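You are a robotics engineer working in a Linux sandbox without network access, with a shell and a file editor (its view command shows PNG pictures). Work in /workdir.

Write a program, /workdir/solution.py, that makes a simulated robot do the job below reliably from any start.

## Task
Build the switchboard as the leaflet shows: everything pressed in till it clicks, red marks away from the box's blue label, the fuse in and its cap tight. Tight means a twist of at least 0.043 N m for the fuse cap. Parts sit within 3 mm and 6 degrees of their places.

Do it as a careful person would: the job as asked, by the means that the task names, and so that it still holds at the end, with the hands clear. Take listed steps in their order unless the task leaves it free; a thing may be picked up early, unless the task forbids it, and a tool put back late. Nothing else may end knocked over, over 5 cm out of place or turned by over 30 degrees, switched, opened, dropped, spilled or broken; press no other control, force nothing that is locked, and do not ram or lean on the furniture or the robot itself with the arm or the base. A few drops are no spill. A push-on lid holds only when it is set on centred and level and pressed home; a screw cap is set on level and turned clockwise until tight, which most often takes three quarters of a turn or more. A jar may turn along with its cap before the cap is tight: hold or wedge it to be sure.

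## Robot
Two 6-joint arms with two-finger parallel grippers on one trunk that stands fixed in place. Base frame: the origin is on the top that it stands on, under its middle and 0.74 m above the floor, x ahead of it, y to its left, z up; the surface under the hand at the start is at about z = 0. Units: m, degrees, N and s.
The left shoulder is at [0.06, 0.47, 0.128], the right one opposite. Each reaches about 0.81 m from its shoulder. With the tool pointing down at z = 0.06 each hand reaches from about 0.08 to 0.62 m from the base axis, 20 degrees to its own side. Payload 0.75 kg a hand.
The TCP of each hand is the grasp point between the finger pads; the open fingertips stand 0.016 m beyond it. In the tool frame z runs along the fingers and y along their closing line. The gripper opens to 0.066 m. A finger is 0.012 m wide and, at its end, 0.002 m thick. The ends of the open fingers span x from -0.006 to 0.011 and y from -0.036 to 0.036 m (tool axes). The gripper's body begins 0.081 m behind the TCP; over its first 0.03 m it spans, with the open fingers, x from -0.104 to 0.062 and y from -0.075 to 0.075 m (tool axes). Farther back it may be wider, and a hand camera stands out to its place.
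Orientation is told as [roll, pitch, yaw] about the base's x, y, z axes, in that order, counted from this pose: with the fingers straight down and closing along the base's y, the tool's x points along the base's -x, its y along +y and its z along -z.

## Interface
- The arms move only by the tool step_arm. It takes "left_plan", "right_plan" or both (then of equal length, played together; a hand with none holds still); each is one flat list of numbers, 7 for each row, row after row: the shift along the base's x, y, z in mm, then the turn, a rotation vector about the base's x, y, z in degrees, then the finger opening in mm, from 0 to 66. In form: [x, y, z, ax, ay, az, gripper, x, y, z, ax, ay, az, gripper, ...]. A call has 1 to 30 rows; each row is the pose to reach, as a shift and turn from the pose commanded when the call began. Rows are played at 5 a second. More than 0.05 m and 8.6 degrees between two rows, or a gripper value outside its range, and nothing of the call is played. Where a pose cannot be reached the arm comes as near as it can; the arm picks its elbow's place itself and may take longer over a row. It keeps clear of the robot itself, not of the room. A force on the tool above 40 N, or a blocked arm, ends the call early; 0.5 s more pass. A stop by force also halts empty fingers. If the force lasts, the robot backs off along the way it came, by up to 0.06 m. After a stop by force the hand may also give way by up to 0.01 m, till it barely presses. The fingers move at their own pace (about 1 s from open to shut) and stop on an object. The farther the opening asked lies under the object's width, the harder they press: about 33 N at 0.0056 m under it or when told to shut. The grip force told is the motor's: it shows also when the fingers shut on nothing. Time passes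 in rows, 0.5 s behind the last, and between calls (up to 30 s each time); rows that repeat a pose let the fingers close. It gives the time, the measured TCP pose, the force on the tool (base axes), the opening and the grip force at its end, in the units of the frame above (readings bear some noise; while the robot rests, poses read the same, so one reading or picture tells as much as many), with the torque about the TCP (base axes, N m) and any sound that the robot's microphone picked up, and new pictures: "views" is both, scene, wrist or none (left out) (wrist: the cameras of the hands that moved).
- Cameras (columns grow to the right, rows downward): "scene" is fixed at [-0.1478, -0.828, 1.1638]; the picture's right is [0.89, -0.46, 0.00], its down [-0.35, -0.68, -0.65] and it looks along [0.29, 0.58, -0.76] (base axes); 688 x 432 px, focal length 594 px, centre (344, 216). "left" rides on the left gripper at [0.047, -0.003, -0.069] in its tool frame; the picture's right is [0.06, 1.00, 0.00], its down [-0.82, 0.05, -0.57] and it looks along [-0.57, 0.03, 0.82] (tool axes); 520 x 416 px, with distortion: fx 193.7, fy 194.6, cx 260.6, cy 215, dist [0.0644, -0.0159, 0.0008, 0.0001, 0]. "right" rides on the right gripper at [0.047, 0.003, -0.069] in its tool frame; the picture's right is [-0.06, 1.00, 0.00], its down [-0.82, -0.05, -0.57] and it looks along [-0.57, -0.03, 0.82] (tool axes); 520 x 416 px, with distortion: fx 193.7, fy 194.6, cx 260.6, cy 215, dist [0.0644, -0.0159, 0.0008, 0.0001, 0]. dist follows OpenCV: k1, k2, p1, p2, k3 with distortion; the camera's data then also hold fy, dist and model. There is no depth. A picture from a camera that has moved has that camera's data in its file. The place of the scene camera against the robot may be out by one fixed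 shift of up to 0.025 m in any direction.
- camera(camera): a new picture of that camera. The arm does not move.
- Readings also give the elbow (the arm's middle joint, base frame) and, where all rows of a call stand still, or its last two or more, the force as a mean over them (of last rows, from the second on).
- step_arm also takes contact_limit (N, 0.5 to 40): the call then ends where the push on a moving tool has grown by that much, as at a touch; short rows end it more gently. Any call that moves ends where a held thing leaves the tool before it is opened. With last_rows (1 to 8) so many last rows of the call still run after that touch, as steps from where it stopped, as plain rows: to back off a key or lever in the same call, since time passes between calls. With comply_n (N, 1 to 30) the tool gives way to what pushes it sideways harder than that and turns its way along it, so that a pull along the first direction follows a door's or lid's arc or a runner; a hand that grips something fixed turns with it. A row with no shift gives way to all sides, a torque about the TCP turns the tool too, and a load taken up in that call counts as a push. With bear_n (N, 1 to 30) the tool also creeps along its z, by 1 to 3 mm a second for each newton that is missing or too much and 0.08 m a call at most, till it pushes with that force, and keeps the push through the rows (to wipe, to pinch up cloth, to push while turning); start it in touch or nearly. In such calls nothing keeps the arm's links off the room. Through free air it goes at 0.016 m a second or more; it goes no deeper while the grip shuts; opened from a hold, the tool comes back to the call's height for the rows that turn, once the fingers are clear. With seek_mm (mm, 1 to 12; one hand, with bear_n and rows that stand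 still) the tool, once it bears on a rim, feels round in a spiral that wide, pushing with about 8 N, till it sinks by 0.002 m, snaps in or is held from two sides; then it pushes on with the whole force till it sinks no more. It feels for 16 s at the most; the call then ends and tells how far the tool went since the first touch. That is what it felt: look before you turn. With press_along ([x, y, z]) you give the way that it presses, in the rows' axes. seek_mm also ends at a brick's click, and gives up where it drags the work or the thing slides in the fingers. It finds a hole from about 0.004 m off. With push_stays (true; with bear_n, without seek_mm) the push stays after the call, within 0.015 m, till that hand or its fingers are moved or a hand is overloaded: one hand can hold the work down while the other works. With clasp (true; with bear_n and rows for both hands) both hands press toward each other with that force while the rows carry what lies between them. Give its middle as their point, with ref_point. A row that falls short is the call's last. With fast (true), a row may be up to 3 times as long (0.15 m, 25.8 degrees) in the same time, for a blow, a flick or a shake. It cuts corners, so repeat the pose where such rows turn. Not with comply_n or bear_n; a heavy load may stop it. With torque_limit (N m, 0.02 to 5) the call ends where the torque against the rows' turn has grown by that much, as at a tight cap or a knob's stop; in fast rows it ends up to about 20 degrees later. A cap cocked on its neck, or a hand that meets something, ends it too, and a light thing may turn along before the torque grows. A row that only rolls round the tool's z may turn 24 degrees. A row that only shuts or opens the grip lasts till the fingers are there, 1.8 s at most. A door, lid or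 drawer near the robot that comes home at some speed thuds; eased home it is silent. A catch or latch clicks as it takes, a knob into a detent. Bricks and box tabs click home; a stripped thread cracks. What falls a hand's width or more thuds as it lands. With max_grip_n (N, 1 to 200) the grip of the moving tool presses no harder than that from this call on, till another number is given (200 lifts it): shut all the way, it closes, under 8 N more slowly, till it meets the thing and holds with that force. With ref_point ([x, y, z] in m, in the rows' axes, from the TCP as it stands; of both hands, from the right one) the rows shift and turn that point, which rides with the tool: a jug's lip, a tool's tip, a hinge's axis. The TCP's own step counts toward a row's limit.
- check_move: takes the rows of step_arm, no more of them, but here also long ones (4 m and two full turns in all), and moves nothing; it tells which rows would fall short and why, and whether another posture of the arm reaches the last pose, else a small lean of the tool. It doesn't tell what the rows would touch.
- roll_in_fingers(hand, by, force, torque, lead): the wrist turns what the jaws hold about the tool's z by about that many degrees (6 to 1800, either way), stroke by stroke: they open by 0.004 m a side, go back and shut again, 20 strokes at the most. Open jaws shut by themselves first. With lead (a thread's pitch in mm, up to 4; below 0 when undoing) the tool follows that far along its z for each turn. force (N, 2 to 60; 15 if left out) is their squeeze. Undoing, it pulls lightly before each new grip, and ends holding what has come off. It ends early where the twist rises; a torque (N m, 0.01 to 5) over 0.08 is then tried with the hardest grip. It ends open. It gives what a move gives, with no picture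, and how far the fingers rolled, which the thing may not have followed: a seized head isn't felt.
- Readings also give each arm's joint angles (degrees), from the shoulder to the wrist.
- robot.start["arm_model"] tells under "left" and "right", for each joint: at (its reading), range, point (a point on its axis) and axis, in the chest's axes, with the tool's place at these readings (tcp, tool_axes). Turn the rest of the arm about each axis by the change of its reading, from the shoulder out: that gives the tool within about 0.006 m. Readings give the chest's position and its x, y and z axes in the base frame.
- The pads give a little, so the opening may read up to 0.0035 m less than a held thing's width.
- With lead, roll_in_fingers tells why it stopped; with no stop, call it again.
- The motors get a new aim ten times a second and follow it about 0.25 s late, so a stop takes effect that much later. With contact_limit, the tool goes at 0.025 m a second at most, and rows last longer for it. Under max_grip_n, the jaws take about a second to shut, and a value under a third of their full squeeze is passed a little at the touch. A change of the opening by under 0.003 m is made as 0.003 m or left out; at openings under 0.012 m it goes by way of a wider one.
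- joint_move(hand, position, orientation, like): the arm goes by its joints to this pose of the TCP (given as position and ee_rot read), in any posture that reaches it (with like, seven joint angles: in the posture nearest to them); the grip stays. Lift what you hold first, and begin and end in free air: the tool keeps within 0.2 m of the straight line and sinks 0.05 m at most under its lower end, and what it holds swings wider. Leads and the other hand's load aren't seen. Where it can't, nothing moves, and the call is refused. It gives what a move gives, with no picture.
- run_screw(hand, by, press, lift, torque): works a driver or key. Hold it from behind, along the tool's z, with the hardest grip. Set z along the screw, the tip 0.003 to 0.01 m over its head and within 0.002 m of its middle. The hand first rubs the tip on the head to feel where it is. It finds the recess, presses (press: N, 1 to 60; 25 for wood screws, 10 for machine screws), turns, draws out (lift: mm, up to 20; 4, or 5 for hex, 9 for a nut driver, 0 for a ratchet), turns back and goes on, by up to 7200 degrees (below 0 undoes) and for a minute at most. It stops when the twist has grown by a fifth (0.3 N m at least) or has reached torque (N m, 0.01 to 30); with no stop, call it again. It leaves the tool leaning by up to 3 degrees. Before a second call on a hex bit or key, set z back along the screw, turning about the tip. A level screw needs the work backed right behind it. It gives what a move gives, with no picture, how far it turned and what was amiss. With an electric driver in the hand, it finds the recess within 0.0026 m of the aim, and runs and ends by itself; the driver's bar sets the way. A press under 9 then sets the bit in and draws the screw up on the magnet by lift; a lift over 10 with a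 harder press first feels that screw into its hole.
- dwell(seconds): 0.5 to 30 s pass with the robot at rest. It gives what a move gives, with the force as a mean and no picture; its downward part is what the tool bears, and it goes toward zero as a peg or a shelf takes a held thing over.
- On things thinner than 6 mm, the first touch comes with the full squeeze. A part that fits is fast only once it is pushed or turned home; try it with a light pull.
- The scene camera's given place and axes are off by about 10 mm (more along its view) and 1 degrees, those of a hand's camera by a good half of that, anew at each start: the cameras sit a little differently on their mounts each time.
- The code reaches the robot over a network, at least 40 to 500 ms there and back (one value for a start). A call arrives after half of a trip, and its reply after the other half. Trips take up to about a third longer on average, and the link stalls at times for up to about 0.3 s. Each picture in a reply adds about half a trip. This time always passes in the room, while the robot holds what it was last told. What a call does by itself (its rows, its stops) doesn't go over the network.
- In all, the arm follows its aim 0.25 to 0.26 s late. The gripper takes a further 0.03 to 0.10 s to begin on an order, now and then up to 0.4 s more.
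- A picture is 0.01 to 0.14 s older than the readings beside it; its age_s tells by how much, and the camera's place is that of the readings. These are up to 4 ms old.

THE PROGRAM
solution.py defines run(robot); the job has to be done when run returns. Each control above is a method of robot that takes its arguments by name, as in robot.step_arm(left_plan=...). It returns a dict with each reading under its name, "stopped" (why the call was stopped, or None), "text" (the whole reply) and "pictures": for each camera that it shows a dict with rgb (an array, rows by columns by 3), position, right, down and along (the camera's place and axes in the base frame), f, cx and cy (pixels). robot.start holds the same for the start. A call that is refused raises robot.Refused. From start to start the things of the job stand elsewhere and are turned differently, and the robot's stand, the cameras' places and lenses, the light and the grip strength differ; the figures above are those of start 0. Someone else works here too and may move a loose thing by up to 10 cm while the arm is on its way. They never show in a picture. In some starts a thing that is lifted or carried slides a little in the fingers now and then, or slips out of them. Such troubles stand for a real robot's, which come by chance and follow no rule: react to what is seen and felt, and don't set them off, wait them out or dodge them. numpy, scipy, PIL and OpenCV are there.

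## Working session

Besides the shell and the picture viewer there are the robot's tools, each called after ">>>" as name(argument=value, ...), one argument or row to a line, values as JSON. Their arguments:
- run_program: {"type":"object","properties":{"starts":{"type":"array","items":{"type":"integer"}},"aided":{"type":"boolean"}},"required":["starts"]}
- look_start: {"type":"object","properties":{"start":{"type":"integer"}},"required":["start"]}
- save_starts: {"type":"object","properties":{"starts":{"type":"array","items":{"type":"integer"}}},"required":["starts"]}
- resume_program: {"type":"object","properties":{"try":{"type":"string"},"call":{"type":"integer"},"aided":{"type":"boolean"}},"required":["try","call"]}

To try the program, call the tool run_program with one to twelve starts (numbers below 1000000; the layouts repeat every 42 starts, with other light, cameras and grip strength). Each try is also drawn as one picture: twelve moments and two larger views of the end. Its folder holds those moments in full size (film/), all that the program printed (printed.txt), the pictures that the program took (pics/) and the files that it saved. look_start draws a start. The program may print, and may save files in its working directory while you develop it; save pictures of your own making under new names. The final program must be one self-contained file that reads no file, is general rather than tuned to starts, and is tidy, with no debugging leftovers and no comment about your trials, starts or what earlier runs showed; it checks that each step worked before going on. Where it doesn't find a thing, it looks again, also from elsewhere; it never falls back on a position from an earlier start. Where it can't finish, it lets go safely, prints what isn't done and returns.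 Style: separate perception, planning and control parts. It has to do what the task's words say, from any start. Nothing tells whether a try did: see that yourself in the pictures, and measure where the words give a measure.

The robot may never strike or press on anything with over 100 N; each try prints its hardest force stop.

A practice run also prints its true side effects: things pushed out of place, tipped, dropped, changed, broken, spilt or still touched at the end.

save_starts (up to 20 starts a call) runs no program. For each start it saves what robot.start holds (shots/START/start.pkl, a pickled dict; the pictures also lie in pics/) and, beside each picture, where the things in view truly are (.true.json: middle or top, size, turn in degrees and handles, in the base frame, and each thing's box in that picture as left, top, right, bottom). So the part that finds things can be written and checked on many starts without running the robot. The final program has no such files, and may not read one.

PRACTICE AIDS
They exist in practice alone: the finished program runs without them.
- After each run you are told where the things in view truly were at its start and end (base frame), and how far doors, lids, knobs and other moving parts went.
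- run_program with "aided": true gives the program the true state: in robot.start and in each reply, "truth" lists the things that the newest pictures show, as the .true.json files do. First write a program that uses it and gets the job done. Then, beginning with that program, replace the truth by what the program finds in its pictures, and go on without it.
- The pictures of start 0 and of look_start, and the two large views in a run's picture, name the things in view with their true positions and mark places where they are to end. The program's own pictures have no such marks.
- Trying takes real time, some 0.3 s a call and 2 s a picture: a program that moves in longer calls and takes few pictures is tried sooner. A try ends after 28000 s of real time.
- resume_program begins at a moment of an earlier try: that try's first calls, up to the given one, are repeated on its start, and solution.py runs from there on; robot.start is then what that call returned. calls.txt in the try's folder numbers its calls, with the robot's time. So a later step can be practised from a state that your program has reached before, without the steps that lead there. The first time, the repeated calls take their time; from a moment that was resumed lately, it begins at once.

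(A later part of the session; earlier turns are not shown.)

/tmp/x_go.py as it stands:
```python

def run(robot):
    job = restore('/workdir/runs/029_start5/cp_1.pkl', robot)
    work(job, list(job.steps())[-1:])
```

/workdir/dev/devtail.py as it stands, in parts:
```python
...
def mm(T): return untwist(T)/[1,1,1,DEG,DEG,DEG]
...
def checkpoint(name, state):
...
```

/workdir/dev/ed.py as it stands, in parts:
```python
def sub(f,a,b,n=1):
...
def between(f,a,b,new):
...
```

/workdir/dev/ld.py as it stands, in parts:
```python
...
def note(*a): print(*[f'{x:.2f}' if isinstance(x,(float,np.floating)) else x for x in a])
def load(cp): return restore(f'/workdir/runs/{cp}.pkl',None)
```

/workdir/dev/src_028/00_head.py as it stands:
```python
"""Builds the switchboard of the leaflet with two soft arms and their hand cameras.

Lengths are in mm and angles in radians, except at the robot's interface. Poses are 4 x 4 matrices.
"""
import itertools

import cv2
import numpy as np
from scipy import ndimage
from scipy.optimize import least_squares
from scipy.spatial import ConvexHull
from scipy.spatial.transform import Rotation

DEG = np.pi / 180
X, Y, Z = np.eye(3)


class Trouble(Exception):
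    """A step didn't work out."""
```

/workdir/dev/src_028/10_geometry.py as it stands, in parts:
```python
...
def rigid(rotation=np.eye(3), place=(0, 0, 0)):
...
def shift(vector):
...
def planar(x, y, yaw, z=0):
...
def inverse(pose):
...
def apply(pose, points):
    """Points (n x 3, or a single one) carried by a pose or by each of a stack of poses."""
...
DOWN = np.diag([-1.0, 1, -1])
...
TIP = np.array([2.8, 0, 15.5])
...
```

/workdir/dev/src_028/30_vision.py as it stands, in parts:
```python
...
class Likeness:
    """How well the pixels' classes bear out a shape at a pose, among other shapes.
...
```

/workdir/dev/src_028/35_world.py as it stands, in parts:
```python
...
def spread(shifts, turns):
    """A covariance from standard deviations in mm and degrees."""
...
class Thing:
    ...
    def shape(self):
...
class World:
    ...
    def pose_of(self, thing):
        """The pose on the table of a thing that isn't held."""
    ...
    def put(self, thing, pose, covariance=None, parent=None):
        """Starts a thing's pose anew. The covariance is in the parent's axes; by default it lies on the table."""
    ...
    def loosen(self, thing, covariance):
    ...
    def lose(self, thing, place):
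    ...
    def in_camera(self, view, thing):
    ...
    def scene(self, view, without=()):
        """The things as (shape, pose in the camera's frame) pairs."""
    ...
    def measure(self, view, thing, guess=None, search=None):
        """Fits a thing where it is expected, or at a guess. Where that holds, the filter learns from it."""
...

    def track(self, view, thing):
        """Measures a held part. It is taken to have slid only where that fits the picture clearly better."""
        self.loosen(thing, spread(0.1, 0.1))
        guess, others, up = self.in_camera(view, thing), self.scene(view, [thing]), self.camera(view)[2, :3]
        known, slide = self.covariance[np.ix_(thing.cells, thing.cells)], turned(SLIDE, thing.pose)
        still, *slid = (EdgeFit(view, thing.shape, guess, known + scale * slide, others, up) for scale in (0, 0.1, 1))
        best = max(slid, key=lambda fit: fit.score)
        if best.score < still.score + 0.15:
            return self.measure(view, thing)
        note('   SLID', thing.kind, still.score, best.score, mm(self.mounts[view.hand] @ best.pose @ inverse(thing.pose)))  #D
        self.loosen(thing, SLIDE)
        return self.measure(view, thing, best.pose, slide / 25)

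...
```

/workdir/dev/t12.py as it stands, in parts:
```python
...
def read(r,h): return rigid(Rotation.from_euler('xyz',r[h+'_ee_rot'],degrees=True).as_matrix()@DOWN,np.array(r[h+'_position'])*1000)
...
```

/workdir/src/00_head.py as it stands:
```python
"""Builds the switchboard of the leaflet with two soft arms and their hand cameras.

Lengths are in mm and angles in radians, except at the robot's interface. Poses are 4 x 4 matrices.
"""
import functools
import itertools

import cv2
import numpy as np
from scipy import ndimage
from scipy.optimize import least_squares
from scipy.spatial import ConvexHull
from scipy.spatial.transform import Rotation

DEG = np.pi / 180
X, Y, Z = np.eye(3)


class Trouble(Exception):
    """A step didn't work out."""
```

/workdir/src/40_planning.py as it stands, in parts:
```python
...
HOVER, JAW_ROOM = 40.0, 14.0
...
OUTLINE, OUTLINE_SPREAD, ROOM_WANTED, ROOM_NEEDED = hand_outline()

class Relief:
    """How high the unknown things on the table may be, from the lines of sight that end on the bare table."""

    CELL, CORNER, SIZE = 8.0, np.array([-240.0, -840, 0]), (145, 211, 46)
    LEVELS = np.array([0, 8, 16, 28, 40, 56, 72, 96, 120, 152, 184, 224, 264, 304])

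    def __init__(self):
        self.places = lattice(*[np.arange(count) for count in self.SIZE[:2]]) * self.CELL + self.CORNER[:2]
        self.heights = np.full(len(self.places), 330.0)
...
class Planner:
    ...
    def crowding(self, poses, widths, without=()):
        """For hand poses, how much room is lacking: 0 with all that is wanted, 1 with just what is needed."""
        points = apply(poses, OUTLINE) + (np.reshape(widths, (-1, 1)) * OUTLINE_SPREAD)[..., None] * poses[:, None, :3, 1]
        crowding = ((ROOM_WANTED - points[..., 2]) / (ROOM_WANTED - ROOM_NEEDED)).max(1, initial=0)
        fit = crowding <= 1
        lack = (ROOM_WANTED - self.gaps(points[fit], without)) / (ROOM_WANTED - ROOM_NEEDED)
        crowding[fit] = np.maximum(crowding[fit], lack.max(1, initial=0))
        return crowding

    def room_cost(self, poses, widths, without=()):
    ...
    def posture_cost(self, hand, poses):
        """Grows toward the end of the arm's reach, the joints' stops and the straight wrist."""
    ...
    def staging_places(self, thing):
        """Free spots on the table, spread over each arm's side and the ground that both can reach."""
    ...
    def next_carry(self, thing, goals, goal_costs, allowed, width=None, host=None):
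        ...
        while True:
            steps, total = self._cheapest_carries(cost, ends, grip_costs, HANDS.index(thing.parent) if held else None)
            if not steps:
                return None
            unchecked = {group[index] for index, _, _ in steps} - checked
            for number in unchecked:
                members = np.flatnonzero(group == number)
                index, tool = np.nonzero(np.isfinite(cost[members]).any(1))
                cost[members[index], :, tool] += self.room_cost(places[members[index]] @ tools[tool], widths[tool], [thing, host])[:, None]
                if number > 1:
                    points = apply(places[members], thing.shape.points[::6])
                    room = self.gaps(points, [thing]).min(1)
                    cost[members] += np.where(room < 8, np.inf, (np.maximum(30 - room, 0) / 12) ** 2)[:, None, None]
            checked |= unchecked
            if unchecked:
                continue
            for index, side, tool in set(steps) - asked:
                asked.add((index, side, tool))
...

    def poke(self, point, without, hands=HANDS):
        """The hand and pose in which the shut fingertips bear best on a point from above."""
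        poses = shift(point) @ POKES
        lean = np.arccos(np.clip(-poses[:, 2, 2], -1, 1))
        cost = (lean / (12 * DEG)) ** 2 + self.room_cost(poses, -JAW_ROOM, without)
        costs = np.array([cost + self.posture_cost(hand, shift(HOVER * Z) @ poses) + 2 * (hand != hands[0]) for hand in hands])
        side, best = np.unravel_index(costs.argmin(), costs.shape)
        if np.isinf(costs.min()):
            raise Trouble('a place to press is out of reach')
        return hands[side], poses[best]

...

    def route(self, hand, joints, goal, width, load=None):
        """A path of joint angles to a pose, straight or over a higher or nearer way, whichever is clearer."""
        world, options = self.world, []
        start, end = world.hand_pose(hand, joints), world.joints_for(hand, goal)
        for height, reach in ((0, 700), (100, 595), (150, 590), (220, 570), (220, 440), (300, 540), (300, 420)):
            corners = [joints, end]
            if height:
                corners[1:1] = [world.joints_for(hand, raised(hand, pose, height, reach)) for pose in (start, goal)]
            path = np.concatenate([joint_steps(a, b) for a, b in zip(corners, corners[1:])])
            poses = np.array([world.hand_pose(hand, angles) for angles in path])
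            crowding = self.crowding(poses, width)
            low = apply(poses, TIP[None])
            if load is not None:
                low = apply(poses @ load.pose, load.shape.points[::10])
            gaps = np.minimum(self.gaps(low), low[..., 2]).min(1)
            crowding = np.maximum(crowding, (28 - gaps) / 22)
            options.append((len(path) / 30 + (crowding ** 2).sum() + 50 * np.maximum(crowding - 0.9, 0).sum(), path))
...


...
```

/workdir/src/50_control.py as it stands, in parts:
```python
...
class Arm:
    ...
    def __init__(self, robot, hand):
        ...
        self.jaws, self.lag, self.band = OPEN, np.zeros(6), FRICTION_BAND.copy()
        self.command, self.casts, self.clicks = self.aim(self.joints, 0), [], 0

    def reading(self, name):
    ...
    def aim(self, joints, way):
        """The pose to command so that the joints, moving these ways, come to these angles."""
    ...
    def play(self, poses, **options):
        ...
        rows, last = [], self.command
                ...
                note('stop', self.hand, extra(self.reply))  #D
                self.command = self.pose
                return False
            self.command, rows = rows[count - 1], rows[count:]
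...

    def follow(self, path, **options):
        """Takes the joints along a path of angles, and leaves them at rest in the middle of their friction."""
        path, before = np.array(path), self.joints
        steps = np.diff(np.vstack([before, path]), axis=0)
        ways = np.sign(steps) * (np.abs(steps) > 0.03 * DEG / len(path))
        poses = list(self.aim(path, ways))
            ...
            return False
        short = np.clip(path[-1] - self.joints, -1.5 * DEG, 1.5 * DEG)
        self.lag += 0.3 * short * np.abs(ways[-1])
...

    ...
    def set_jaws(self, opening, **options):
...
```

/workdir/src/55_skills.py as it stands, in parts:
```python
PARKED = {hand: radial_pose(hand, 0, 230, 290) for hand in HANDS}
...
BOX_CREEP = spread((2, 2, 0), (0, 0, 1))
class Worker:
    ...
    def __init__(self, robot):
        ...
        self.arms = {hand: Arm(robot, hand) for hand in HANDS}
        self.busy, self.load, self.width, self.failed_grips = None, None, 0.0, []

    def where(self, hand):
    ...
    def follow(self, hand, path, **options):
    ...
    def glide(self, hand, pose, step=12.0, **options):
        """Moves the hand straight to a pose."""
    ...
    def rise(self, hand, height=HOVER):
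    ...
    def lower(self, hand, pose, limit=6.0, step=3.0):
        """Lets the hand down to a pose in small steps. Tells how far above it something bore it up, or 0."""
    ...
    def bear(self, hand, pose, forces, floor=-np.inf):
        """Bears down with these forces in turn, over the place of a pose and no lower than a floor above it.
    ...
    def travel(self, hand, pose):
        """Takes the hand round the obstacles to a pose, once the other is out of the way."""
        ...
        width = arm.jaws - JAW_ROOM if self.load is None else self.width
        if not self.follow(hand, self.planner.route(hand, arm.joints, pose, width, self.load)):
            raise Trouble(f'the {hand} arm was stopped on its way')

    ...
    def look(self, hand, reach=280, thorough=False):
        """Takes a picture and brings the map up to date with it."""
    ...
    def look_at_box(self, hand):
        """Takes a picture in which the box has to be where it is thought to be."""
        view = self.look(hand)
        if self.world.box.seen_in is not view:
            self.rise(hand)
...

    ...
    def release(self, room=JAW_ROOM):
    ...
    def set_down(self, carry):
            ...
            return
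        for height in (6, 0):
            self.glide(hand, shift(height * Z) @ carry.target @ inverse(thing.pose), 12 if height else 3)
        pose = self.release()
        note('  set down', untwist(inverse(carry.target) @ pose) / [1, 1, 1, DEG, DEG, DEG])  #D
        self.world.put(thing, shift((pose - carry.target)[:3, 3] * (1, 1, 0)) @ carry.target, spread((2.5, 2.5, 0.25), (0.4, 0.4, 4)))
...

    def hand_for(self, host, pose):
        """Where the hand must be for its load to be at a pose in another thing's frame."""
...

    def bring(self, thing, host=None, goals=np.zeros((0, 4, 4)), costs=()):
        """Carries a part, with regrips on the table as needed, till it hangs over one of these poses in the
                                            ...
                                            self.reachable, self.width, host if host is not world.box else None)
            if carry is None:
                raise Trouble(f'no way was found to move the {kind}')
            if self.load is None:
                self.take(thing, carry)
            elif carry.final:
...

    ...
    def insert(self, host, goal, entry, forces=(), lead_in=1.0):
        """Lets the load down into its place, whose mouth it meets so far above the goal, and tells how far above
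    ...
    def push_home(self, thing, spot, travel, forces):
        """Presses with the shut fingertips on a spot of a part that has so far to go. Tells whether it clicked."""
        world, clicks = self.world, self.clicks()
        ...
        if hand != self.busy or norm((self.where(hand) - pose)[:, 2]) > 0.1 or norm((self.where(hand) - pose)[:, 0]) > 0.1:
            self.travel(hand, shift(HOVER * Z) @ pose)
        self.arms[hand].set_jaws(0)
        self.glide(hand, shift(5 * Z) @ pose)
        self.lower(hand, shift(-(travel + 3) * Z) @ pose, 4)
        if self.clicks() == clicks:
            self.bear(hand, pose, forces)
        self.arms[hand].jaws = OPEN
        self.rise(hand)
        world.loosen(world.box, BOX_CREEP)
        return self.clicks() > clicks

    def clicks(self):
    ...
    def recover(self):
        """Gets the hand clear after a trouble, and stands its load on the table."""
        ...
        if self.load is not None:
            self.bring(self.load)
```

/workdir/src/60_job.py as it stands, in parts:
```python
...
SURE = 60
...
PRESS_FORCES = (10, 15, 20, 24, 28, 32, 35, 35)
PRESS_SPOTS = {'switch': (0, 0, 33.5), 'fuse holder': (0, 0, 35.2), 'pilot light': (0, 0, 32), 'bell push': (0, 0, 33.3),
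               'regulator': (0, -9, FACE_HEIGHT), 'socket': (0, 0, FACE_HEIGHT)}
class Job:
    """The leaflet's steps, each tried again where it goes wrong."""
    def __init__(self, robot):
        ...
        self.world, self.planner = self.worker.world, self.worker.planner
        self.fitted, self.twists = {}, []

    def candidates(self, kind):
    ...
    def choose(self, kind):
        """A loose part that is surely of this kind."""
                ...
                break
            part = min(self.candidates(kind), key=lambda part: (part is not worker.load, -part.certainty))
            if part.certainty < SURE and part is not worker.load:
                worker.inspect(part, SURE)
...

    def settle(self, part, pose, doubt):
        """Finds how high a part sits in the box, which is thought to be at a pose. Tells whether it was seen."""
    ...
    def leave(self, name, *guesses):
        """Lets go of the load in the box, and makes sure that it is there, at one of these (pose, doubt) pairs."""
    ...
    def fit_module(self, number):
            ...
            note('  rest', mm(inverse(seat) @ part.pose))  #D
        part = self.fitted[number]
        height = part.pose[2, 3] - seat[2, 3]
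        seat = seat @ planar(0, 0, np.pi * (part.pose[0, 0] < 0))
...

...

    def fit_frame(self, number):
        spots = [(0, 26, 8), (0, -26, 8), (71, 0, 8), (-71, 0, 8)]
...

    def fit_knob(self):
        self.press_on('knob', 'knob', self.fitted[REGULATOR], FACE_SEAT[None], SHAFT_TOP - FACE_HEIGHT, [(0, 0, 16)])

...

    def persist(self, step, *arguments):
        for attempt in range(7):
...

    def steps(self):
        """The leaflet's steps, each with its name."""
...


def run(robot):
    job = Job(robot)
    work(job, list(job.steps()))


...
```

```bash
cd /workdir; for d in runs/0[12]*_* runs/03*_*; do if [ -f $d/notes.txt ]; then g=$(grep -c '  grip ' $d/notes.txt); [ $g -gt 0 ] && echo "$d grips $g slid $(grep -c SLID $d/notes.txt) slipped $(grep -c slipped $d/notes.txt) gone $(grep -c gone $d/notes.txt)"; fi; done; grep -h SLID runs/03*/notes.txt runs/02*/notes.txt | cut -c1-120; grep -h "SEATED frame\|SEATED knob" runs/0[23]*/notes.txt | cut -c1-100; cat runs/032_start107/printed.txt | tail -20
```

```text
runs/015_start3 grips 4 slid 0 slipped 0 gone 0
runs/019_start3 grips 17 slid 0 slipped 0 gone 0
runs/019_start5 grips 5 slid 0 slipped 0 gone 0
runs/020_start23 grips 12 slid 0 slipped 0 gone 0
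runs/020_start3 grips 19 slid 0 slipped 0 gone 0
runs/020_start5 grips 17 slid 0 slipped 0 gone 0
runs/021_start3 grips 2 slid 0 slipped 0 gone 0
runs/022_start5 grips 1 slid 1 slipped 0 gone 0
runs/023_start5 grips 3 slid 0 slipped 0 gone 0
runs/024_start5 grips 2 slid 1 slipped 0 gone 0
runs/029_start5 grips 2 slid 0 slipped 0 gone 0
runs/030_start5 grips 1 slid 0 slipped 0 gone 0
runs/032_start101 grips 13 slid 1 slipped 0 gone 1
runs/032_start107 grips 21 slid 6 slipped 0 gone 0
runs/032_start88 grips 12 slid 2 slipped 0 gone 0
runs/032_start96 grips 6 slid 0 slipped 0 gone 0
[495 p121]    SLID bell push 0.42 0.62 [ 3.33  0.9  -4.14  0.27 -1.38 -0.42]
[145 p50]    SLID socket 0.07 0.80 [ 1.   -0.07  4.   -0.08 -2.66  0.04]
[312 p84]    SLID fuse holder 0.77 0.95 [-0.78 -0.05  1.03 -0.13  3.05 -0.06]
[414 p105]    SLID pilot light 0.03 0.95 [-1.62 -0.04  4.12 -0.07  4.15  0.17]
[733 p158]    SLID frame 0.67 0.97 [ 2.57 -0.41 -0.92  0.15 -0.49  0.23]
[735 p159]    SLID frame 0.75 0.92 [-2.98 -0.02  0.01 -0.36  1.44 -0.58]
[805 p168]    SLID knob 0.72 0.99 [-2.    0.08  2.    0.27  2.91 -1.04]
[77 p35]    SLID switch 0.81 0.98 [-0.45  0.14  1.03 -0.14 -0.62  0.19]
[431 p107]    SLID pilot light 0.77 0.98 [  2.74  -0.18  -0.33   0.17 -14.15  -1.7 ]
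[680 p15]    SLID frame 0.36 0.52 [-0.1   0.03 -0.03  0.24 -1.36  0.1 ]
[722 p11]    SLID fuse cap 0.79 0.94 [ 0.09  0.39  0.94  0.72 -1.94  0.12]
[716 p153]   SEATED frame 0 1 [-0.03  0.09  0.3  -0.07 -0.05 -0.17]
[780 p162]   SEATED frame 1 1 [-0.06 -0.01  0.44 -0.06  0.03  0.09]
[811 p169]   SEATED knob 1 [ 0.01  0.17 -1.68 -0.1   0.05 -0.07]
```

```bash
cd /workdir; cat src/30_vision.py
```

```text
# ======================================================================================================
# Perception: single pictures
# ======================================================================================================

TABLE_COLOUR = np.array(PAINT['table'][1], float)
# How far a pixel's class (columns) speaks for the class that is expected there (rows).
SUPPORT = np.array([[1.0, -0.5, -0.3, -0.5, -1.0, -1.0, -1.0],
                    [-1.0, 1.0, -0.6, 0.0, -0.6, -0.6, -0.6],
                    [-1.0, -0.4, 1.0, 0.8, -0.2, -0.6, -0.6],
                    [-1.0, 0.1, 0.0, 1.0, -0.6, -0.6, -0.6],
                    [-1.0, -0.2, 0.0, -0.6, 1.0, 0.3, -0.6],
                    [-1.0, -0.3, -0.3, -0.3, 0.3, 3.0, -0.6],
                    [-0.3, -0.6, -0.3, -0.6, -0.6, -0.6, 1.5]], np.float32)


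class View:
    """A hand camera's picture, with the arm's readings beside it.

    It is white-balanced on the table, whose hue is taken from this and the camera's earlier pictures (casts).
    """

    def __init__(self, picture, hand, joints, opening, casts=()):
        self.hand, self.joints, self.opening = hand, joints, opening
        self.focal = np.array([picture['f'], picture.get('fy', picture['f'])])
        self.centre = np.array([picture['cx'], picture['cy']])
        self.lens = np.array(picture.get('dist', np.zeros(5)), float)
        raw = picture['rgb'].astype(np.float32) + 1
        self.size = np.array(raw.shape[1::-1])
        small = cv2.resize(raw, None, fx=0.25, fy=0.25, interpolation=cv2.INTER_AREA).reshape(-1, 3)
        hues = small / small[:, 1:2]
        table = (hues[:, 0] < 0.85) & (hues[:, 2] > 0.8) & (hues[:, 2] < 1.04) & (small[:, 1] > 45)
        self.cast = np.median(hues[table], 0) if table.mean() > 0.02 else TABLE_COLOUR / TABLE_COLOUR[1]
        cast = np.median([self.cast, *casts], 0)
        table &= np.abs(hues - cast).max(1) < 0.05
        level = np.median(small[table, 1]) if table.mean() > 0.02 else 85
        self.image = raw * (TABLE_COLOUR / cast / level).astype(np.float32)
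        self.labels = classify(self.image)
        self.hidden = np.zeros(raw.shape[:2], bool)

    def project(self, points):
        """Pixels of points in the camera's frame."""
        x, y = np.moveaxis(points[..., :2] / np.maximum(points[..., 2:], 1e-3), -1, 0)
        r2 = np.minimum(x * x + y * y, 3.5)
        k1, k2, p1, p2 = self.lens[:4]
        gain = 1 + r2 * (k1 + r2 * k2)
        return np.stack([x * gain + 2 * p1 * x * y + p2 * (r2 + 2 * x * x),
                         y * gain + 2 * p2 * x * y + p1 * (r2 + 2 * y * y)], -1) * self.focal + self.centre

    def rays(self, pixels):
        rays = np.ones(np.shape(pixels)[:-1] + (3,))
        rays[..., :2] = (pixels - self.centre) / self.focal
        for _ in range(4):
            rays[..., :2] += (pixels - self.project(rays)) / self.focal / 1.05
        return rays

    def sample(self, pixels):
        return cv2.remap(self.image, pixels.astype(np.float32), None, cv2.INTER_LINEAR,
                         borderMode=cv2.BORDER_REPLICATE)

    def label_at(self, points, labels=None):
        """The class that shows where these points of the camera's frame lie; -1 where the picture doesn't tell."""
        pixels = np.rint(self.project(points)).astype(int)
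        inside = (points[..., 2] > 10) & ((pixels > 2) & (pixels < self.size - 3)).all(-1)
        column, row = np.moveaxis(pixels * inside[..., None], -1, 0)
        return np.where(inside & ~self.hidden[row, column], (self.labels if labels is None else labels)[row, column], -1)

    def hide_fingers(self, mount):
        mask = np.zeros(self.hidden.shape, np.uint8)
        edge = np.array([TIP_FRONT + EDGE_FRONT * back for back in (42, 30, 15, 0)]
                        + [TIP_REAR + EDGE_REAR * back for back in (0, 25, 50, 65)]) + self.opening / 2 * Y
        for side in both(1):
            pixels = self.project(apply(inverse(mount), edge * (1, side, 1)))
            out, bottom = self.centre[0] + side * self.size[0], 2 * self.size[1]
            outline = [(out, pixels[0, 1] - 12), pixels[0] - (0, 6), *pixels[1:], (pixels[-1, 0], bottom), (out, bottom)]
            cv2.fillPoly(mask, [np.rint(outline).astype(np.int32)], 1)
        self.hidden = cv2.dilate(mask, np.ones((7, 7) if self.opening > 10 else (3, 3), np.uint8)) > 0


def classify(image):
    """The class of each pixel, from its brightness and hue against the table's."""
    red, green, blue = np.log(cv2.GaussianBlur(image, (0, 0), 0.7) / TABLE_COLOUR.astype(np.float32)).transpose(2, 0, 1)
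    light, rosy, bluish = (red + green + blue) / 3, red - green, blue - green
    labels = np.full(light.shape, TABLE, np.int8)
    labels[(rosy > 0.11) & (light > -0.2)] = WHITE
    labels[light > 0.42] = WHITE
    labels[(rosy > 0.08) & (bluish > 0.14) & (light < 0.35)] = SLATE
    labels[(light < -0.7) | ((light < -0.33) & (rosy > 0.11))] = DARK
    labels[(rosy > 0.15) & (bluish < -0.2) & (light > -0.8)] = WARM
    labels[(rosy > 0.62) & (bluish > -0.25) & (light > -0.8)] = RED
    labels[(rosy < -0.25) & (bluish < -0.2) & (light > -0.8)] = GREEN
    return labels


def render(scene, rays):
    """What the rays meet of the (shape, pose in the camera's frame) pairs: depth, item, class and normal."""
    depth, item = np.full(len(rays), np.inf), np.full(len(rays), -1)
    label, colour, normal = np.full(len(rays), TABLE), np.tile(TABLE_COLOUR, (len(rays), 1)), np.zeros((len(rays), 3))
    directions = unit(rays)
    for index, (shape, pose) in enumerate(scene):
        middle = apply(pose, shape.middle)
        near = np.flatnonzero(middle @ middle - (directions @ middle) ** 2 < shape.radius ** 2)
        if len(near):
            far, solid, facing = shape.cast(inverse(pose)[:3, 3], rays[near] @ pose[:3, :3])
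            front = far < depth[near]
            hit = near[front]
            depth[hit], item[hit], normal[hit] = far[front], index, facing[front] @ pose[:3, :3].T
            label[hit], colour[hit] = shape.classes[solid[front]], shape.colours[solid[front]]
    return depth, item, label, colour, normal


def edge_normals(view, points, steps):
    """Pixels of edge points, the edges' normals there, and the steps' lengths in pixels."""
    pixels = view.project(points)
    along = (view.project(points + 0.05 * steps) - pixels) / 0.05
    return pixels, unit(along)[:, ::-1] * (-1, 1), norm(along)


def visible_edges(view, shape, pose, others, up):
    """The edge points that should show, and the change of colour expected across each."""
    toward = inverse(pose)[:3, 3] - shape.points
    index = np.flatnonzero(((shape.sides * toward[:, None]).sum(-1) > 0).any(1))
    index = index[view.label_at(apply(pose, shape.points[index])) >= 0]
    points = apply(pose, shape.points[index])
    normals = edge_normals(view, points, shape.steps[index] @ pose[:3, :3].T)[1]
    across = np.c_[normals / view.focal, np.zeros(len(index))]
    rays = np.concatenate([points / points[:, 2:] + reach * across for reach in (0.15, -0.15, 1.2, -1.2)])
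    depth, item, _, colour, facing = render([(shape, pose), *others], rays)
    painted = norm(colour[:len(index)] - colour[len(index):2 * len(index)]) > 0
    colour[item >= 0] *= 0.68 + 0.32 * (facing[item >= 0] @ up)[:, None]
    depth, colour = depth.reshape(4, -1)[:2] - points[:, 2], colour.reshape(4, -1, 3)
    contrast = colour[0] - colour[1]
    good = painted & (np.abs(depth).min(0) < 1) & (depth.min(0) > -1.5) & (norm(contrast) > 25)
    good &= norm(colour[2] - colour[3] - contrast) < 0.5 * norm(contrast)
    return index[good], contrast[good]


def edge_profiles(view, pixels, normals, contrast, reach):
    """How much of the expected change of colour is found at each offset along the normals."""
    offsets = np.arange(-reach - 1, reach + 1.01, 0.5)
    line = pixels[:, None] + offsets[:, None] * normals[:, None]
    colours = sum(view.sample(line + aside * normals[:, None, ::-1] * (1, -1)) for aside in (-1, 0, 1)) / 3
    change = np.einsum('ijk,ik->ij', colours[:, 4:] - colours[:, :-4], contrast)
    return offsets[2:-2], change / (contrast ** 2).sum(1)[:, None]


def nearest_peaks(offsets, strength, expected, spread):
    """The offset and strength of each profile's best peak near where it is expected."""
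    peak = np.zeros(strength.shape, bool)
    peak[:, 1:-1] = (strength[:, 1:-1] >= strength[:, :-2]) & (strength[:, 1:-1] > strength[:, 2:])
    worth = peak * strength * np.exp(-0.5 * ((offsets - np.reshape(expected, (-1, 1))) / spread) ** 2)
    rows, best = np.arange(len(worth)), np.clip(worth.argmax(1), 1, len(offsets) - 2)
    before, top, after = (strength[rows, best + k] for k in (-1, 0, 1))
    fine = np.clip((before - after) / np.minimum(before - 2 * top + after, -1e-6), -1, 1)
    return offsets[best] + 0.25 * fine, np.where(worth[rows, best] > 0, top, 0)


class EdgeFit:
    """A shape's pose in the camera's frame, fitted to a picture's edges from a guess and its covariance.

    score is the share of its edges that were found; information and pull are the normal equations of the
    picture alone, for a small change of the fitted pose.
    """

    def __init__(self, view, shape, guess, covariance, others, up):
        self.pose, self.score, self.length = guess, 0.0, 0.0
        self.information, self.pull = np.zeros((6, 6)), np.zeros(6)
        prior, scatter = np.linalg.inv(covariance), np.linalg.cholesky(covariance)
        random, reach = np.random.default_rng(0), None
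        for _ in range(5):
            index, contrast = visible_edges(view, shape, self.pose, others, up)
            if len(index) < 8:
                self.score = self.length = 0.0
                return
            points = shape.points[index]
            pixels, normals, lengths = edge_normals(view, apply(self.pose, points),
                                                    shape.steps[index] @ self.pose[:3, :3].T)
            nudged = view.project(apply(self.pose @ twist(1e-4 * np.eye(6)), points))
            slope = ((nudged - pixels) * normals).sum(-1).T / 1e-4
            if reach is None:
                doubt = np.percentile(norm(slope @ scatter), 80)
                reach = np.clip(2.5 * doubt, 3, 36)
            offsets, strength = edge_profiles(view, pixels, normals, contrast, int(reach))
            change = np.zeros(6)
            if reach > 4:
                tries = random.normal(size=(3000, 6)) @ scatter.T * min(1, reach / 2.5 / doubt)
                tries[0] = 0
                some = random.permutation(len(index))[:200]
                smooth = cv2.GaussianBlur(np.clip(strength[some], -0.1, 0.5), (0, 0), reach / 4, sigmaY=0.01)
                smooth[:, [0, -1]] = 0
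                cell = np.clip(np.rint(2 * (slope[some] @ tries.T - offsets[0])).astype(int), 0, len(offsets) - 1)
                change = tries[np.take_along_axis(smooth, cell, 1).sum(0).argmax()]
            gone, share = untwist(inverse(guess) @ self.pose), np.minimum(lengths / 3, 1)
            for spread in (4, 3, 2, 1.5) if reach > 4 else (2, 1.5, 1, 1):
                found, height = nearest_peaks(offsets, strength, slope @ change, spread)
                weight = share * np.clip(height / 0.25, 0, 1) ** 2 / (1 + (2 * (found - slope @ change) / spread) ** 2) ** 2
                weight *= 5 / (1 + weight.sum() / 150)
                self.information = slope.T @ (slope * weight[:, None])
                change = np.linalg.solve(self.information + prior, slope.T @ (weight * found) - prior @ gone)
            miss = found - slope @ change
            self.pose, self.pull = self.pose @ twist(change), slope.T @ (weight * miss)
            self.score = np.average((height > 0.12) & (np.abs(miss) < 0.9), weights=lengths)
            self.length = lengths.sum()
            if reach <= 3 and np.percentile(np.abs(slope @ change), 90) < 0.7:
                return
            reach = max(3, reach / 2.2)


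def find_mount(views):
    """The camera's true pose on its hand, from the outline of the fingers at several openings."""
    nominal, edges = CAMERA_MOUNT[views[0].hand], []
    for first, last, count in ((TIP_FRONT + 32 * EDGE_FRONT, TIP_FRONT, 24), (TIP_FRONT, TIP_REAR, 6),
                               (TIP_REAR, TIP_REAR + 45 * EDGE_REAR, 30)):
        edges += [(first + (last - first) * k / (count + 3), unit(last - first)) for k in range(2, count + 2)]
    points, steps = np.swapaxes(edges, 0, 1)
    steps = np.concatenate([steps, steps * (-1, 1, -1)])
    points = [np.concatenate([(points + view.opening / 2 * Y) * (1, side, 1) for side in (1, -1)]) for view in views]

    def mounted(error):
        return shift(error[..., :3]) @ nominal @ twist(error * (0, 0, 0, DEG, DEG, DEG))

    def outline(error):
        back = inverse(mounted(error))
        return [edge_normals(view, apply(back, p), steps @ back[:3, :3].T)[:2] for view, p in zip(views, points)]

    tries = np.pad(lattice(*[np.arange(-20, 21, 2)] * 3), ((0, 0), (0, 3)))
    worth = np.zeros(len(tries))
    for view, p, (_, normals) in zip(views, points, outline(np.zeros(6))):
        light = np.minimum(np.log(cv2.GaussianBlur(view.image.mean(2), (0, 0), 2.5)), np.log(90))
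        pixels = view.project(apply(inverse(mounted(tries)), p[::2]))
        outer, inner = (cv2.remap(light, (pixels + s * normals[::2]).astype(np.float32), None, cv2.INTER_LINEAR,
                                  borderMode=cv2.BORDER_REPLICATE) for s in (4, -4))
        worth += (outer - inner).sum(1)
    error = tries[worth.argmax()]
    for spread in (4, 3, 2, 1.5):
        marks = []
        for view, (pixels, normals) in zip(views, outline(error)):
            found, height = nearest_peaks(*edge_profiles(view, pixels, normals, np.full((len(pixels), 3), 50.0), 8), 0, spread)
            marks.append((pixels + found[:, None] * normals, normals, np.clip(height / 0.3, 0, 1)))

        def misses(trial):
            return np.concatenate([((pixels - mark) * normals).sum(1) * weight
                                   for (pixels, _), (mark, normals, weight) in zip(outline(trial), marks)]
                                  + [trial / (10, 10, 10, 1.2, 1.2, 1.2)])
        result = least_squares(misses, error, loss='cauchy', f_scale=0.15 * spread, max_nfev=12)
        error = result.x
    sharp = np.concatenate([weight for _, _, weight in marks]) > 0.5
    return mounted(error), np.mean(sharp & (np.abs(result.fun[:-6]) < 0.6))


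def match_template(view, labels, camera, shape, rest, seed, span):
    """The pose near a seed, resting so on the table, that explains the most pixels, and the area it explains."""
    corners = apply(rest, shape.corners)
    height, radius = corners[:, 2].max() * 0.85, norm(corners[:, :2]).max()
    cell = max(1.2, radius / 22)
    slant = norm(seed[:2] - camera[:2, 3]) / max(camera[2, 3] - height, 20)
    inner = int((radius + height * min(slant, 1.5)) / cell) + 1
    outer = inner + int(span / cell) + 1
    steps = np.arange(-outer, outer + 1) * cell
    ground = lattice(steps + seed[0], steps + seed[1], [height]).reshape(len(steps), len(steps), 3)
    seen = view.label_at(apply(inverse(camera), ground), labels)
    evidence = {c: np.where(seen < 0, np.float32(-0.1), SUPPORT[c, seen]) for c in set(shape.classes)}
    core = slice(outer - inner, outer + inner + 1)
    rays = ground[core, core].reshape(-1, 3) - camera[:3, 3]
    near = np.flatnonzero(norm(np.cross(unit(rays), np.r_[seed[:2], height / 2] - camera[:3, 3])) < shape.radius + 4)
    turns = shape.turns if rest[2, 2] > 0.99 else 1
    best = (-np.inf, None)
    for yaw in np.arange(0, 2 * np.pi / turns, min(15 * DEG, 7 / radius)):
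        pose = planar(seed[0], seed[1], yaw) @ rest
        depth, solid, _ = shape.cast(apply(inverse(pose), camera[:3, 3]), rays[near] @ pose[:3, :3])
        template = np.full(len(rays), -1)
        template[near] = np.where(np.isfinite(depth), shape.classes[solid], -1)
        template = template.reshape(2 * inner + 1, -1)
        worth = sum(cv2.matchTemplate(e, (template == c).astype(np.float32), cv2.TM_CCORR) for c, e in evidence.items())
        if worth.max() * cell ** 2 > best[0]:
            offset = (np.array(np.unravel_index(worth.argmax(), worth.shape)) - (outer - inner)) * cell
            best = worth.max() * cell ** 2, shift(np.r_[offset, 0]) @ pose
    return best


def window(view, shape, pose, margin):
    """The pixels round a shape, thinned out where there are many, and the size of their grid."""
    corners = apply(pose, shape.corners)
    if corners[:, 2].max() < 15:
        return np.zeros((0, 2), int), (0, 0), 1
    pixels = view.project(corners[corners[:, 2] >= 15])
    low = np.maximum(pixels.min(0) - margin, 0).astype(int)
    high = np.minimum(pixels.max(0) + margin + 1, view.size).astype(int)
    step = 1 + int(np.sqrt(np.prod(np.maximum(high - low, 0))) / 90)
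    columns, rows = (np.arange(a, b, step) for a, b in zip(low, high))
    return lattice(rows, columns)[:, ::-1].astype(int), (len(rows), len(columns)), step


class Likeness:
    """How well the pixels' classes bear out a shape at a pose, among other shapes.

    shown: the share of it that is in view; inside: the share of that which has the right class; bare: the
    share that shows the table instead; around: the share of its surround that shows the table or the others.
    """

    def __init__(self, view, shape, pose, others):
        self.shown = self.inside = self.bare = self.around = self.area = 0.0
        pixels, size, step = window(view, shape, pose, 6)
        if not len(pixels):
            return
        rays = view.rays(pixels)
        _, item, expected, _, _ = render([(shape, pose), *others], rays)
        whole = render([(shape, pose)], rays)[1] == 0
        seen, free = view.labels[pixels[:, 1], pixels[:, 0]], ~view.hidden[pixels[:, 1], pixels[:, 0]]
        mine = (item == 0) & free
        ring = ndimage.binary_dilation(whole.reshape(size), iterations=max(2, 5 // step))
        ring = (ring & ~ndimage.binary_dilation(whole.reshape(size))).ravel() & free
        if mine.any() and ring.any():
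            framed = view.project(apply(pose, shape.points))
            self.shown = mine.sum() / whole.sum() * ((framed > 0) & (framed < view.size)).all(1).mean()
            self.inside, self.bare = np.mean(SUPPORT[expected[mine], seen[mine]] > 0.5), np.mean(seen[mine] == TABLE)
            self.around = np.mean((seen[ring] == TABLE) | (item[ring] > 0))
            self.area = mine.sum() * step ** 2


def variant_support(view, variants, others):
    """For each of several (shape, pose) pairs with one outline, how well its face's markings match the picture."""
    pixels, size, step = window(view, *variants[0], 4)
    rays = view.rays(pixels)
    drawn = [render([variant], rays) for variant in variants]
    solid = np.all([depth < np.inf for depth, *_ in drawn], 0)
    solid &= (drawn[0][0] < render(others, rays)[0]) & ~view.hidden[pixels[:, 1], pixels[:, 0]]
    face = np.any([normal @ variants[0][1][:3, 2] > 0.9 for *_, normal in drawn], 0)
    telling = ndimage.binary_erosion((solid & face).reshape(size))
    if telling.sum() < 20:
        return np.zeros(len(variants))

    def logs(colours, blur):
        return np.log(cv2.GaussianBlur(colours.reshape(*size, 3).astype(np.float32), (0, 0), blur) + 15)[telling]
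    seen = logs(view.image[pixels[:, 1], pixels[:, 0]], 0.6)
    misses = np.array([logs(colour, 0.6 + 0.5 / step) - seen for _, _, _, colour, _ in drawn])
    plain = np.ptp(misses, axis=0).max(1)
    misses -= np.median(misses[0, plain <= np.percentile(plain, 20) + 0.02], 0).clip(-0.9, 0.9).mean()
    misses -= np.median(misses, 1, keepdims=True).clip(-0.08, 0.08)
    costs = 0.5 * misses.mean(2) ** 2 + 6 * misses.var(2)
    return -8 * step ** 2 * np.minimum(costs, 0.5).sum(1)
```

```bash
cd /workdir; cp -r src dev/src_032; cat dev/ed.py dev/x_go.py dev/build.py; PYTHONPATH=dev python - <<'E'
from ed import *
# --- control: the command is unsure after a stop
sub(C,"        self.command, self.casts, self.clicks = self.aim(self.joints, 0), [], 0\n",
      "        self.command, self.adrift = self.aim(self.joints, 0), False\n        self.casts, self.clicks = [], 0\n")
sub(C,"                self.command = self.pose\n","                self.command, self.adrift = self.aim(self.joints, 0), True\n")
sub(C,'''        """Takes the joints along a path of angles, and leaves them at rest in the middle of their friction."""''',
'''        """Takes the joints along a path of angles, and leaves them at rest in the middle of their friction.

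        What they fall short by teaches their lag or, after a stop, where the robot's command stands.
        """''')
sub(C,"        short = np.clip(path[-1]","        if self.adrift:\n            self.command, self.adrift = self.aim(self.joints, 0), False\n            return True\n        short = np.clip(path[-1]")
# --- world: slides
sub(W,"if best.score < still.score + 0.15:","if best.score < max(still.score + 0.15, 0.72):")
# --- planning
sub(L,'''class Relief:''','''def hand_points(poses, widths):
    """The outlines of hands at these poses, their jaws about things of these widths."""
    return apply(poses, OUTLINE) + (np.reshape(widths, (-1, 1)) * OUTLINE_SPREAD)[..., None] * poses[:, None, :3, 1]


def off_the_table(poses, widths, most=9):
    """Hand poses, raised as far as they need to be to keep clear of the table."""
    lack = (ROOM_NEEDED + 0.3 - hand_points(poses, widths)[..., 2]).max(1, initial=0)
    return shift(np.minimum(lack, most)[:, None] * Z) @ poses


class Relief:''')
sub(L,"        points = apply(poses, OUTLINE) + (np.reshape(widths, (-1, 1)) * OUTLINE_SPREAD)[..., None] * poses[:, None, :3, 1]\n        crowding","        points = hand_points(poses, widths)\n        crowding")
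sub(L,"                cost[members[index], :, tool] += self.room_cost(places[members[index]] @ tools[tool], widths[tool], [thing, host])[:, None]\n",
"""                poses, as_held = places[members[index]] @ tools[tool], np.isinf(grip_costs[tool])
                poses[as_held] = off_the_table(poses[as_held], widths[tool][as_held])
                cost[members[index], :, tool] += self.room_cost(poses, widths[tool], [thing, host])[:, None]
""")
sub(L,'''    def poke(self''','''    def laying_pose(self, thing, width):
        """Where the hand, pointing down, can let its load down on the table just as it hangs."""
        height = max(-apply(rigid(DOWN) @ thing.pose, thing.shape.corners)[:, 2].min(), TIP[2] + 2)
        yaws = np.arange(0, 360, 30) * DEG
        poses = np.concatenate([planar(x, y, yaws, height) for x, y, _ in self.staging_places(thing)]) @ rigid(DOWN)
        return poses[(self.posture_cost(thing.parent, shift(HOVER * Z) @ poses) + 9 * self.crowding(poses, width)).argmin()]

    def poke(self''')
sub(L,'''    def route(self, hand, joints, goal, width, load=None):
        """A path of joint angles to a pose, straight or over a higher or nearer way, whichever is clearer."""''',
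'''    def route(self, hand, joints, goal, width, load=None, lowest=0):
        """A path of joint angles to a pose, straight or over a higher or nearer way, whichever is clearer."""''')
sub(L,"            corners = [joints, end]\n","            if height < lowest:\n                continue\n            corners = [joints, end]\n")
# --- skills
sub(S,'''        if not self.follow(hand, self.planner.route(hand, arm.joints, pose, width, self.load)):
            raise Trouble(f'the {hand} arm was stopped on its way')''',
'''        for lowest in (0, 220, 300):
            if self.follow(hand, self.planner.route(hand, arm.joints, pose, width, self.load, lowest)):
                return
        raise Trouble(f'the {hand} arm was stopped on its way')''')
sub(S,'''        """Takes a picture in which the box has to be where it is thought to be."""
        view = self.look(hand)
        if self.world.box.seen_in is not view:''','''        """Takes a picture in which the box, or most of what is in it, has to be where it is thought to be."""
        view = self.look(hand)
        if self.world.box.seen_in is not view and not self.world.measure_contents(view):''')
sub(W,'''    def track(self''','''    def measure_contents(self, view):
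        """Measures the parts in the box that are in view. Tells whether most are where they should be."""
        parts = [part for part in self.things if part.parent is self.box
                 and Likeness(view, part.shape, self.in_camera(view, part), self.scene(view, [part])).shown > 0.2]
        return sum(self.measure(view, part) for part in parts) > max(len(parts) / 2, 1)

    def track(self''')
between(S,"        for height in (6, 0):\n            self.glide(hand, shift(height * Z) @ carry.target","        pose = self.release()\n        note('  set down'",
'''        pose = off_the_table((carry.target @ inverse(thing.pose))[None], self.width)[0]
        for height in (6, 0):
            self.glide(hand, shift(height * Z) @ pose, 12 if height else 3)
''')
sub(S,'''    def hand_for(self''','''    def lay_down(self):
        """Gets rid of a load that is held so awkwardly that it can't be stood anywhere."""
        thing, hand = self.load, self.load.parent
        pose = self.planner.laying_pose(thing, self.width)
        self.travel(hand, shift(HOVER * Z) @ pose)
        self.glide(hand, shift(8 * Z) @ pose)
        self.lower(hand, pose)
        self.world.lose(thing, self.release(2 * JAW_ROOM)[:3, 3])
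        self.rise(hand, 2 * HOVER)

    def hand_for(self''')
sub(S,'''            if carry is None:
                raise''','''            if carry is None:
                if self.load is not None and not host:
                    self.lay_down()
                raise''')
sub(S,'''        """Presses with the shut fingertips on a spot of a part that has so far to go. Tells whether it clicked."""''',
      '''        """Presses with the shut fingertips on a spot of a part that has so far to go, till it clicks."""''')
sub(S,'''            self.travel(hand, shift(HOVER * Z) @ pose)
        self.arms[hand].set_jaws(0)
''','''            self.travel(hand, shift(HOVER * Z) @ pose)
            before = world.pose_of(thing)
            self.look_at_box(hand)
            pose = world.pose_of(thing) @ inverse(before) @ pose
        self.arms[hand].set_jaws(0)
''')
sub(S,"        world.loosen(world.box, BOX_CREEP)\n        return self.clicks() > clicks\n","        world.loosen(world.box, BOX_CREEP)\n")
sub(S,'''            self.bring(self.load)''','''            self.bring(self.load)

    def withdraw(self):
        """Leaves the hands empty and clear of everything, as far as that can be done."""
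        for move in (self.recover, self.recover, lambda: self.busy and self.travel(self.busy, PARKED[self.busy])):
            with contextlib.suppress(*self.troubles):
                move()''')
sub(S,"self.busy, self.load, self.width, self.failed_grips = None, None, 0.0, []","self.busy, self.load, self.width, self.failed_grips = None, None, 0.0, []\n        self.troubles = Trouble, robot.Refused, np.linalg.LinAlgError")
# --- job
sub(J,"        self.fitted, self.twists = {}, []\n","        self.fitted, self.twists, self.earlier_clicks = {}, [], 0\n")
sub(J,"key=lambda part: (part is not worker.load, -part.certainty))","key=lambda part: (part.parent is None, -part.certainty))")
sub(J,"if part.certainty < SURE and part is not worker.load:","if part.certainty < SURE and part.parent is None:")
between(J,"        part = self.fitted[number]\n        height","    def fit_frame(",'''        self.press_home(number, seat @ planar(0, 0, np.pi * (self.fitted[number].pose[0, 0] < 0)), [PRESS_SPOTS[kind]] * 3)

    def clicked(self):
        return self.worker.clicks() > self.earlier_clicks

    def press_home(self, name, seat, spots):
        """Presses a part on these spots till it clicks. Unless it does so, or sits flush after all, it is taken out again."""
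        part = self.fitted[name]
        for spot in spots:
            if not self.clicked():
                self.worker.push_home(part, spot, part.pose[2, 3] - seat[2, 3] + 1, PRESS_FORCES)
                seen = self.settle(part, seat, 1.5) or self.settle(part, shift(5 * Z) @ seat, 4)
                note('  pushed', part.kind, seen, self.clicked(), mm(inverse(seat) @ part.pose))  #D
        if not self.clicked() and part.pose[2, 3] - seat[2, 3] > 1.5:
            del self.fitted[name]
            raise Trouble(f'the {part.kind} did not click')
        note('  SEATED', name, part.kind, self.clicked(), mm(inverse(seat) @ part.pose))  #D
        self.world.put(part, seat, spread(0.2, 0.3), self.world.box)

    def press_on(self, name, kind, host, seats, entry, spots):
        """Sets a frame or the knob on and presses it home, in the grip or else with the fingertips."""
        worker, world = self.worker, self.world
        in_box = inverse(world.box.pose) @ world.pose_of(host)
        if name not in self.fitted:
            goal = worker.bring(self.choose(kind), host, seats, np.zeros(len(seats)))
            worker.insert(host, goal, entry, (8, 10), 1.3)
            if not self.clicked():
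                worker.bear(worker.busy, worker.hand_for(host, goal), PRESS_FORCES)
            self.leave(name, (in_box @ goal, 1.5))
        self.press_home(name, max(in_box @ seats, key=lambda seat: seat[:3, 0] @ self.fitted[name].pose[:3, 0]), spots)

''')
sub(J,"[(0, 0, 16)])","[(0, 0, 16)] * 2)")
between(J,"    def persist(","    def steps(",'''    def persist(self, step):
        """Tries a step till it works. Gives None then, or else the last trouble."""
        self.earlier_clicks, last = self.worker.clicks(), None
        for _ in range(8):
            try:
                if last:
                    self.worker.recover()
                step()
                return None
            except self.worker.troubles as trouble:
                note('TROUBLE', trouble)  #D
                last = trouble
        return last

''')
s=open('src/60_job.py').read()
s=s[:s.index("\n\ndef run(robot)")]+'''
    def work(self, steps):
        """Takes the steps in their order, as far as they work, and leaves the hands clear."""
        for done, (_, step) in enumerate(steps):
            trouble = self.persist(step)
            if trouble:
                print(f'Stopped: {trouble}. Not done:', ', '.join(name for name, _ in steps[done:]))
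                break
            checkpoint(str(len(steps) - done - 1), self)  #D
        self.worker.withdraw()


def run(robot):
    job = Job(robot)
    job.work(list(job.steps()))
'''
open('src/60_job.py','w').write(s)
s=open('src/00_head.py').read().replace("import functools","import contextlib\nimport functools"); open('src/00_head.py','w').write(s)
E
grep -n "def set_down" -A18 src/55_skills.py
```

```text
def sub(f,a,b,n=1):
    f='/workdir/src/'+{'G':'10_geometry','P':'20_parts','V':'30_vision','W':'35_world','L':'40_planning','C':'50_control','S':'55_skills','J':'60_job'}[f]+'.py'
    t=open(f).read(); assert t.count(a)>=1,(f,a); open(f,'w').write(t.replace(a,b) if n==0 else t.replace(a,b,n))
def between(f,a,b,new):
    f='/workdir/src/'+{'G':'10_geometry','P':'20_parts','V':'30_vision','W':'35_world','L':'40_planning','C':'50_control','S':'55_skills','J':'60_job'}[f]+'.py'
    t=open(f).read(); i=t.index(a); j=t.index(b,i) if b else len(t); open(f,'w').write(t[:i]+new+t[j:])

def run(robot):
    job = restore('/workdir/runs/CP.pkl', robot)
    work(job, list(job.steps())[-LEFT:])
import glob,sys
def source(dev=True,job=None):
    fs=sorted(glob.glob('/workdir/src/[0-9]*.py')); t='\n\n'.join(open(f).read() for f in fs)
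    if not dev: return ''.join(l for l in t.splitlines(True) if not l.rstrip().endswith('#D'))
    return "import os; os.environ['OMP_NUM_THREADS']=os.environ['OPENBLAS_NUM_THREADS']='1'\n"+t+(open(job).read() if job else '')+'\n'+open('/workdir/dev/devtail.py').read()
if __name__=='__main__':
    a=sys.argv[1:]; t=source(a[:1]!=['final'],a[0] if a and a[0]!='final' else None); compile(t,'solution.py','exec'); open('/workdir/solution.py','w').write(t); print(t.count('\n'),'lines')
202:    def set_down(self, carry):
203-        """Stands the carried part on the table."""
204-        thing, hand = self.load, carry.hand
205-        self.travel(hand, shift(HOVER * Z) @ carry.target @ inverse(thing.pose))
206-        spin = thing.pose
207-        self.look(hand)
208-        if norm(untwist(inverse(spin) @ thing.pose)[3:]) > 8 * DEG:
209-            return
210-        for height in (6, 0):
211-            self.glide(hand, shift(height * Z) @ carry.target @ inverse(thing.pose), 12 if height else 3)
212-        pose = self.release()
213-        note('  set down', untwist(inverse(carry.target) @ pose) / [1, 1, 1, DEG, DEG, DEG])  #D
214-        self.world.put(thing, shift((pose - carry.target)[:3, 3] * (1, 1, 0)) @ carry.target, spread((2.5, 2.5, 0.25), (0.4, 0.4, 4)))
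215-        self.rise(hand)
216-        self.look(hand)
217-
218-    def hand_for(self, host, pose):
219-        """Where the hand must be for its load to be at a pose in another thing's frame."""
220-        return self.world.pose_of(host) @ pose @ inverse(self.load.pose)Traceback (most recent call last):
  File "<stdin>", line 3, in <module>
NameError: name 'C' is not defined
```

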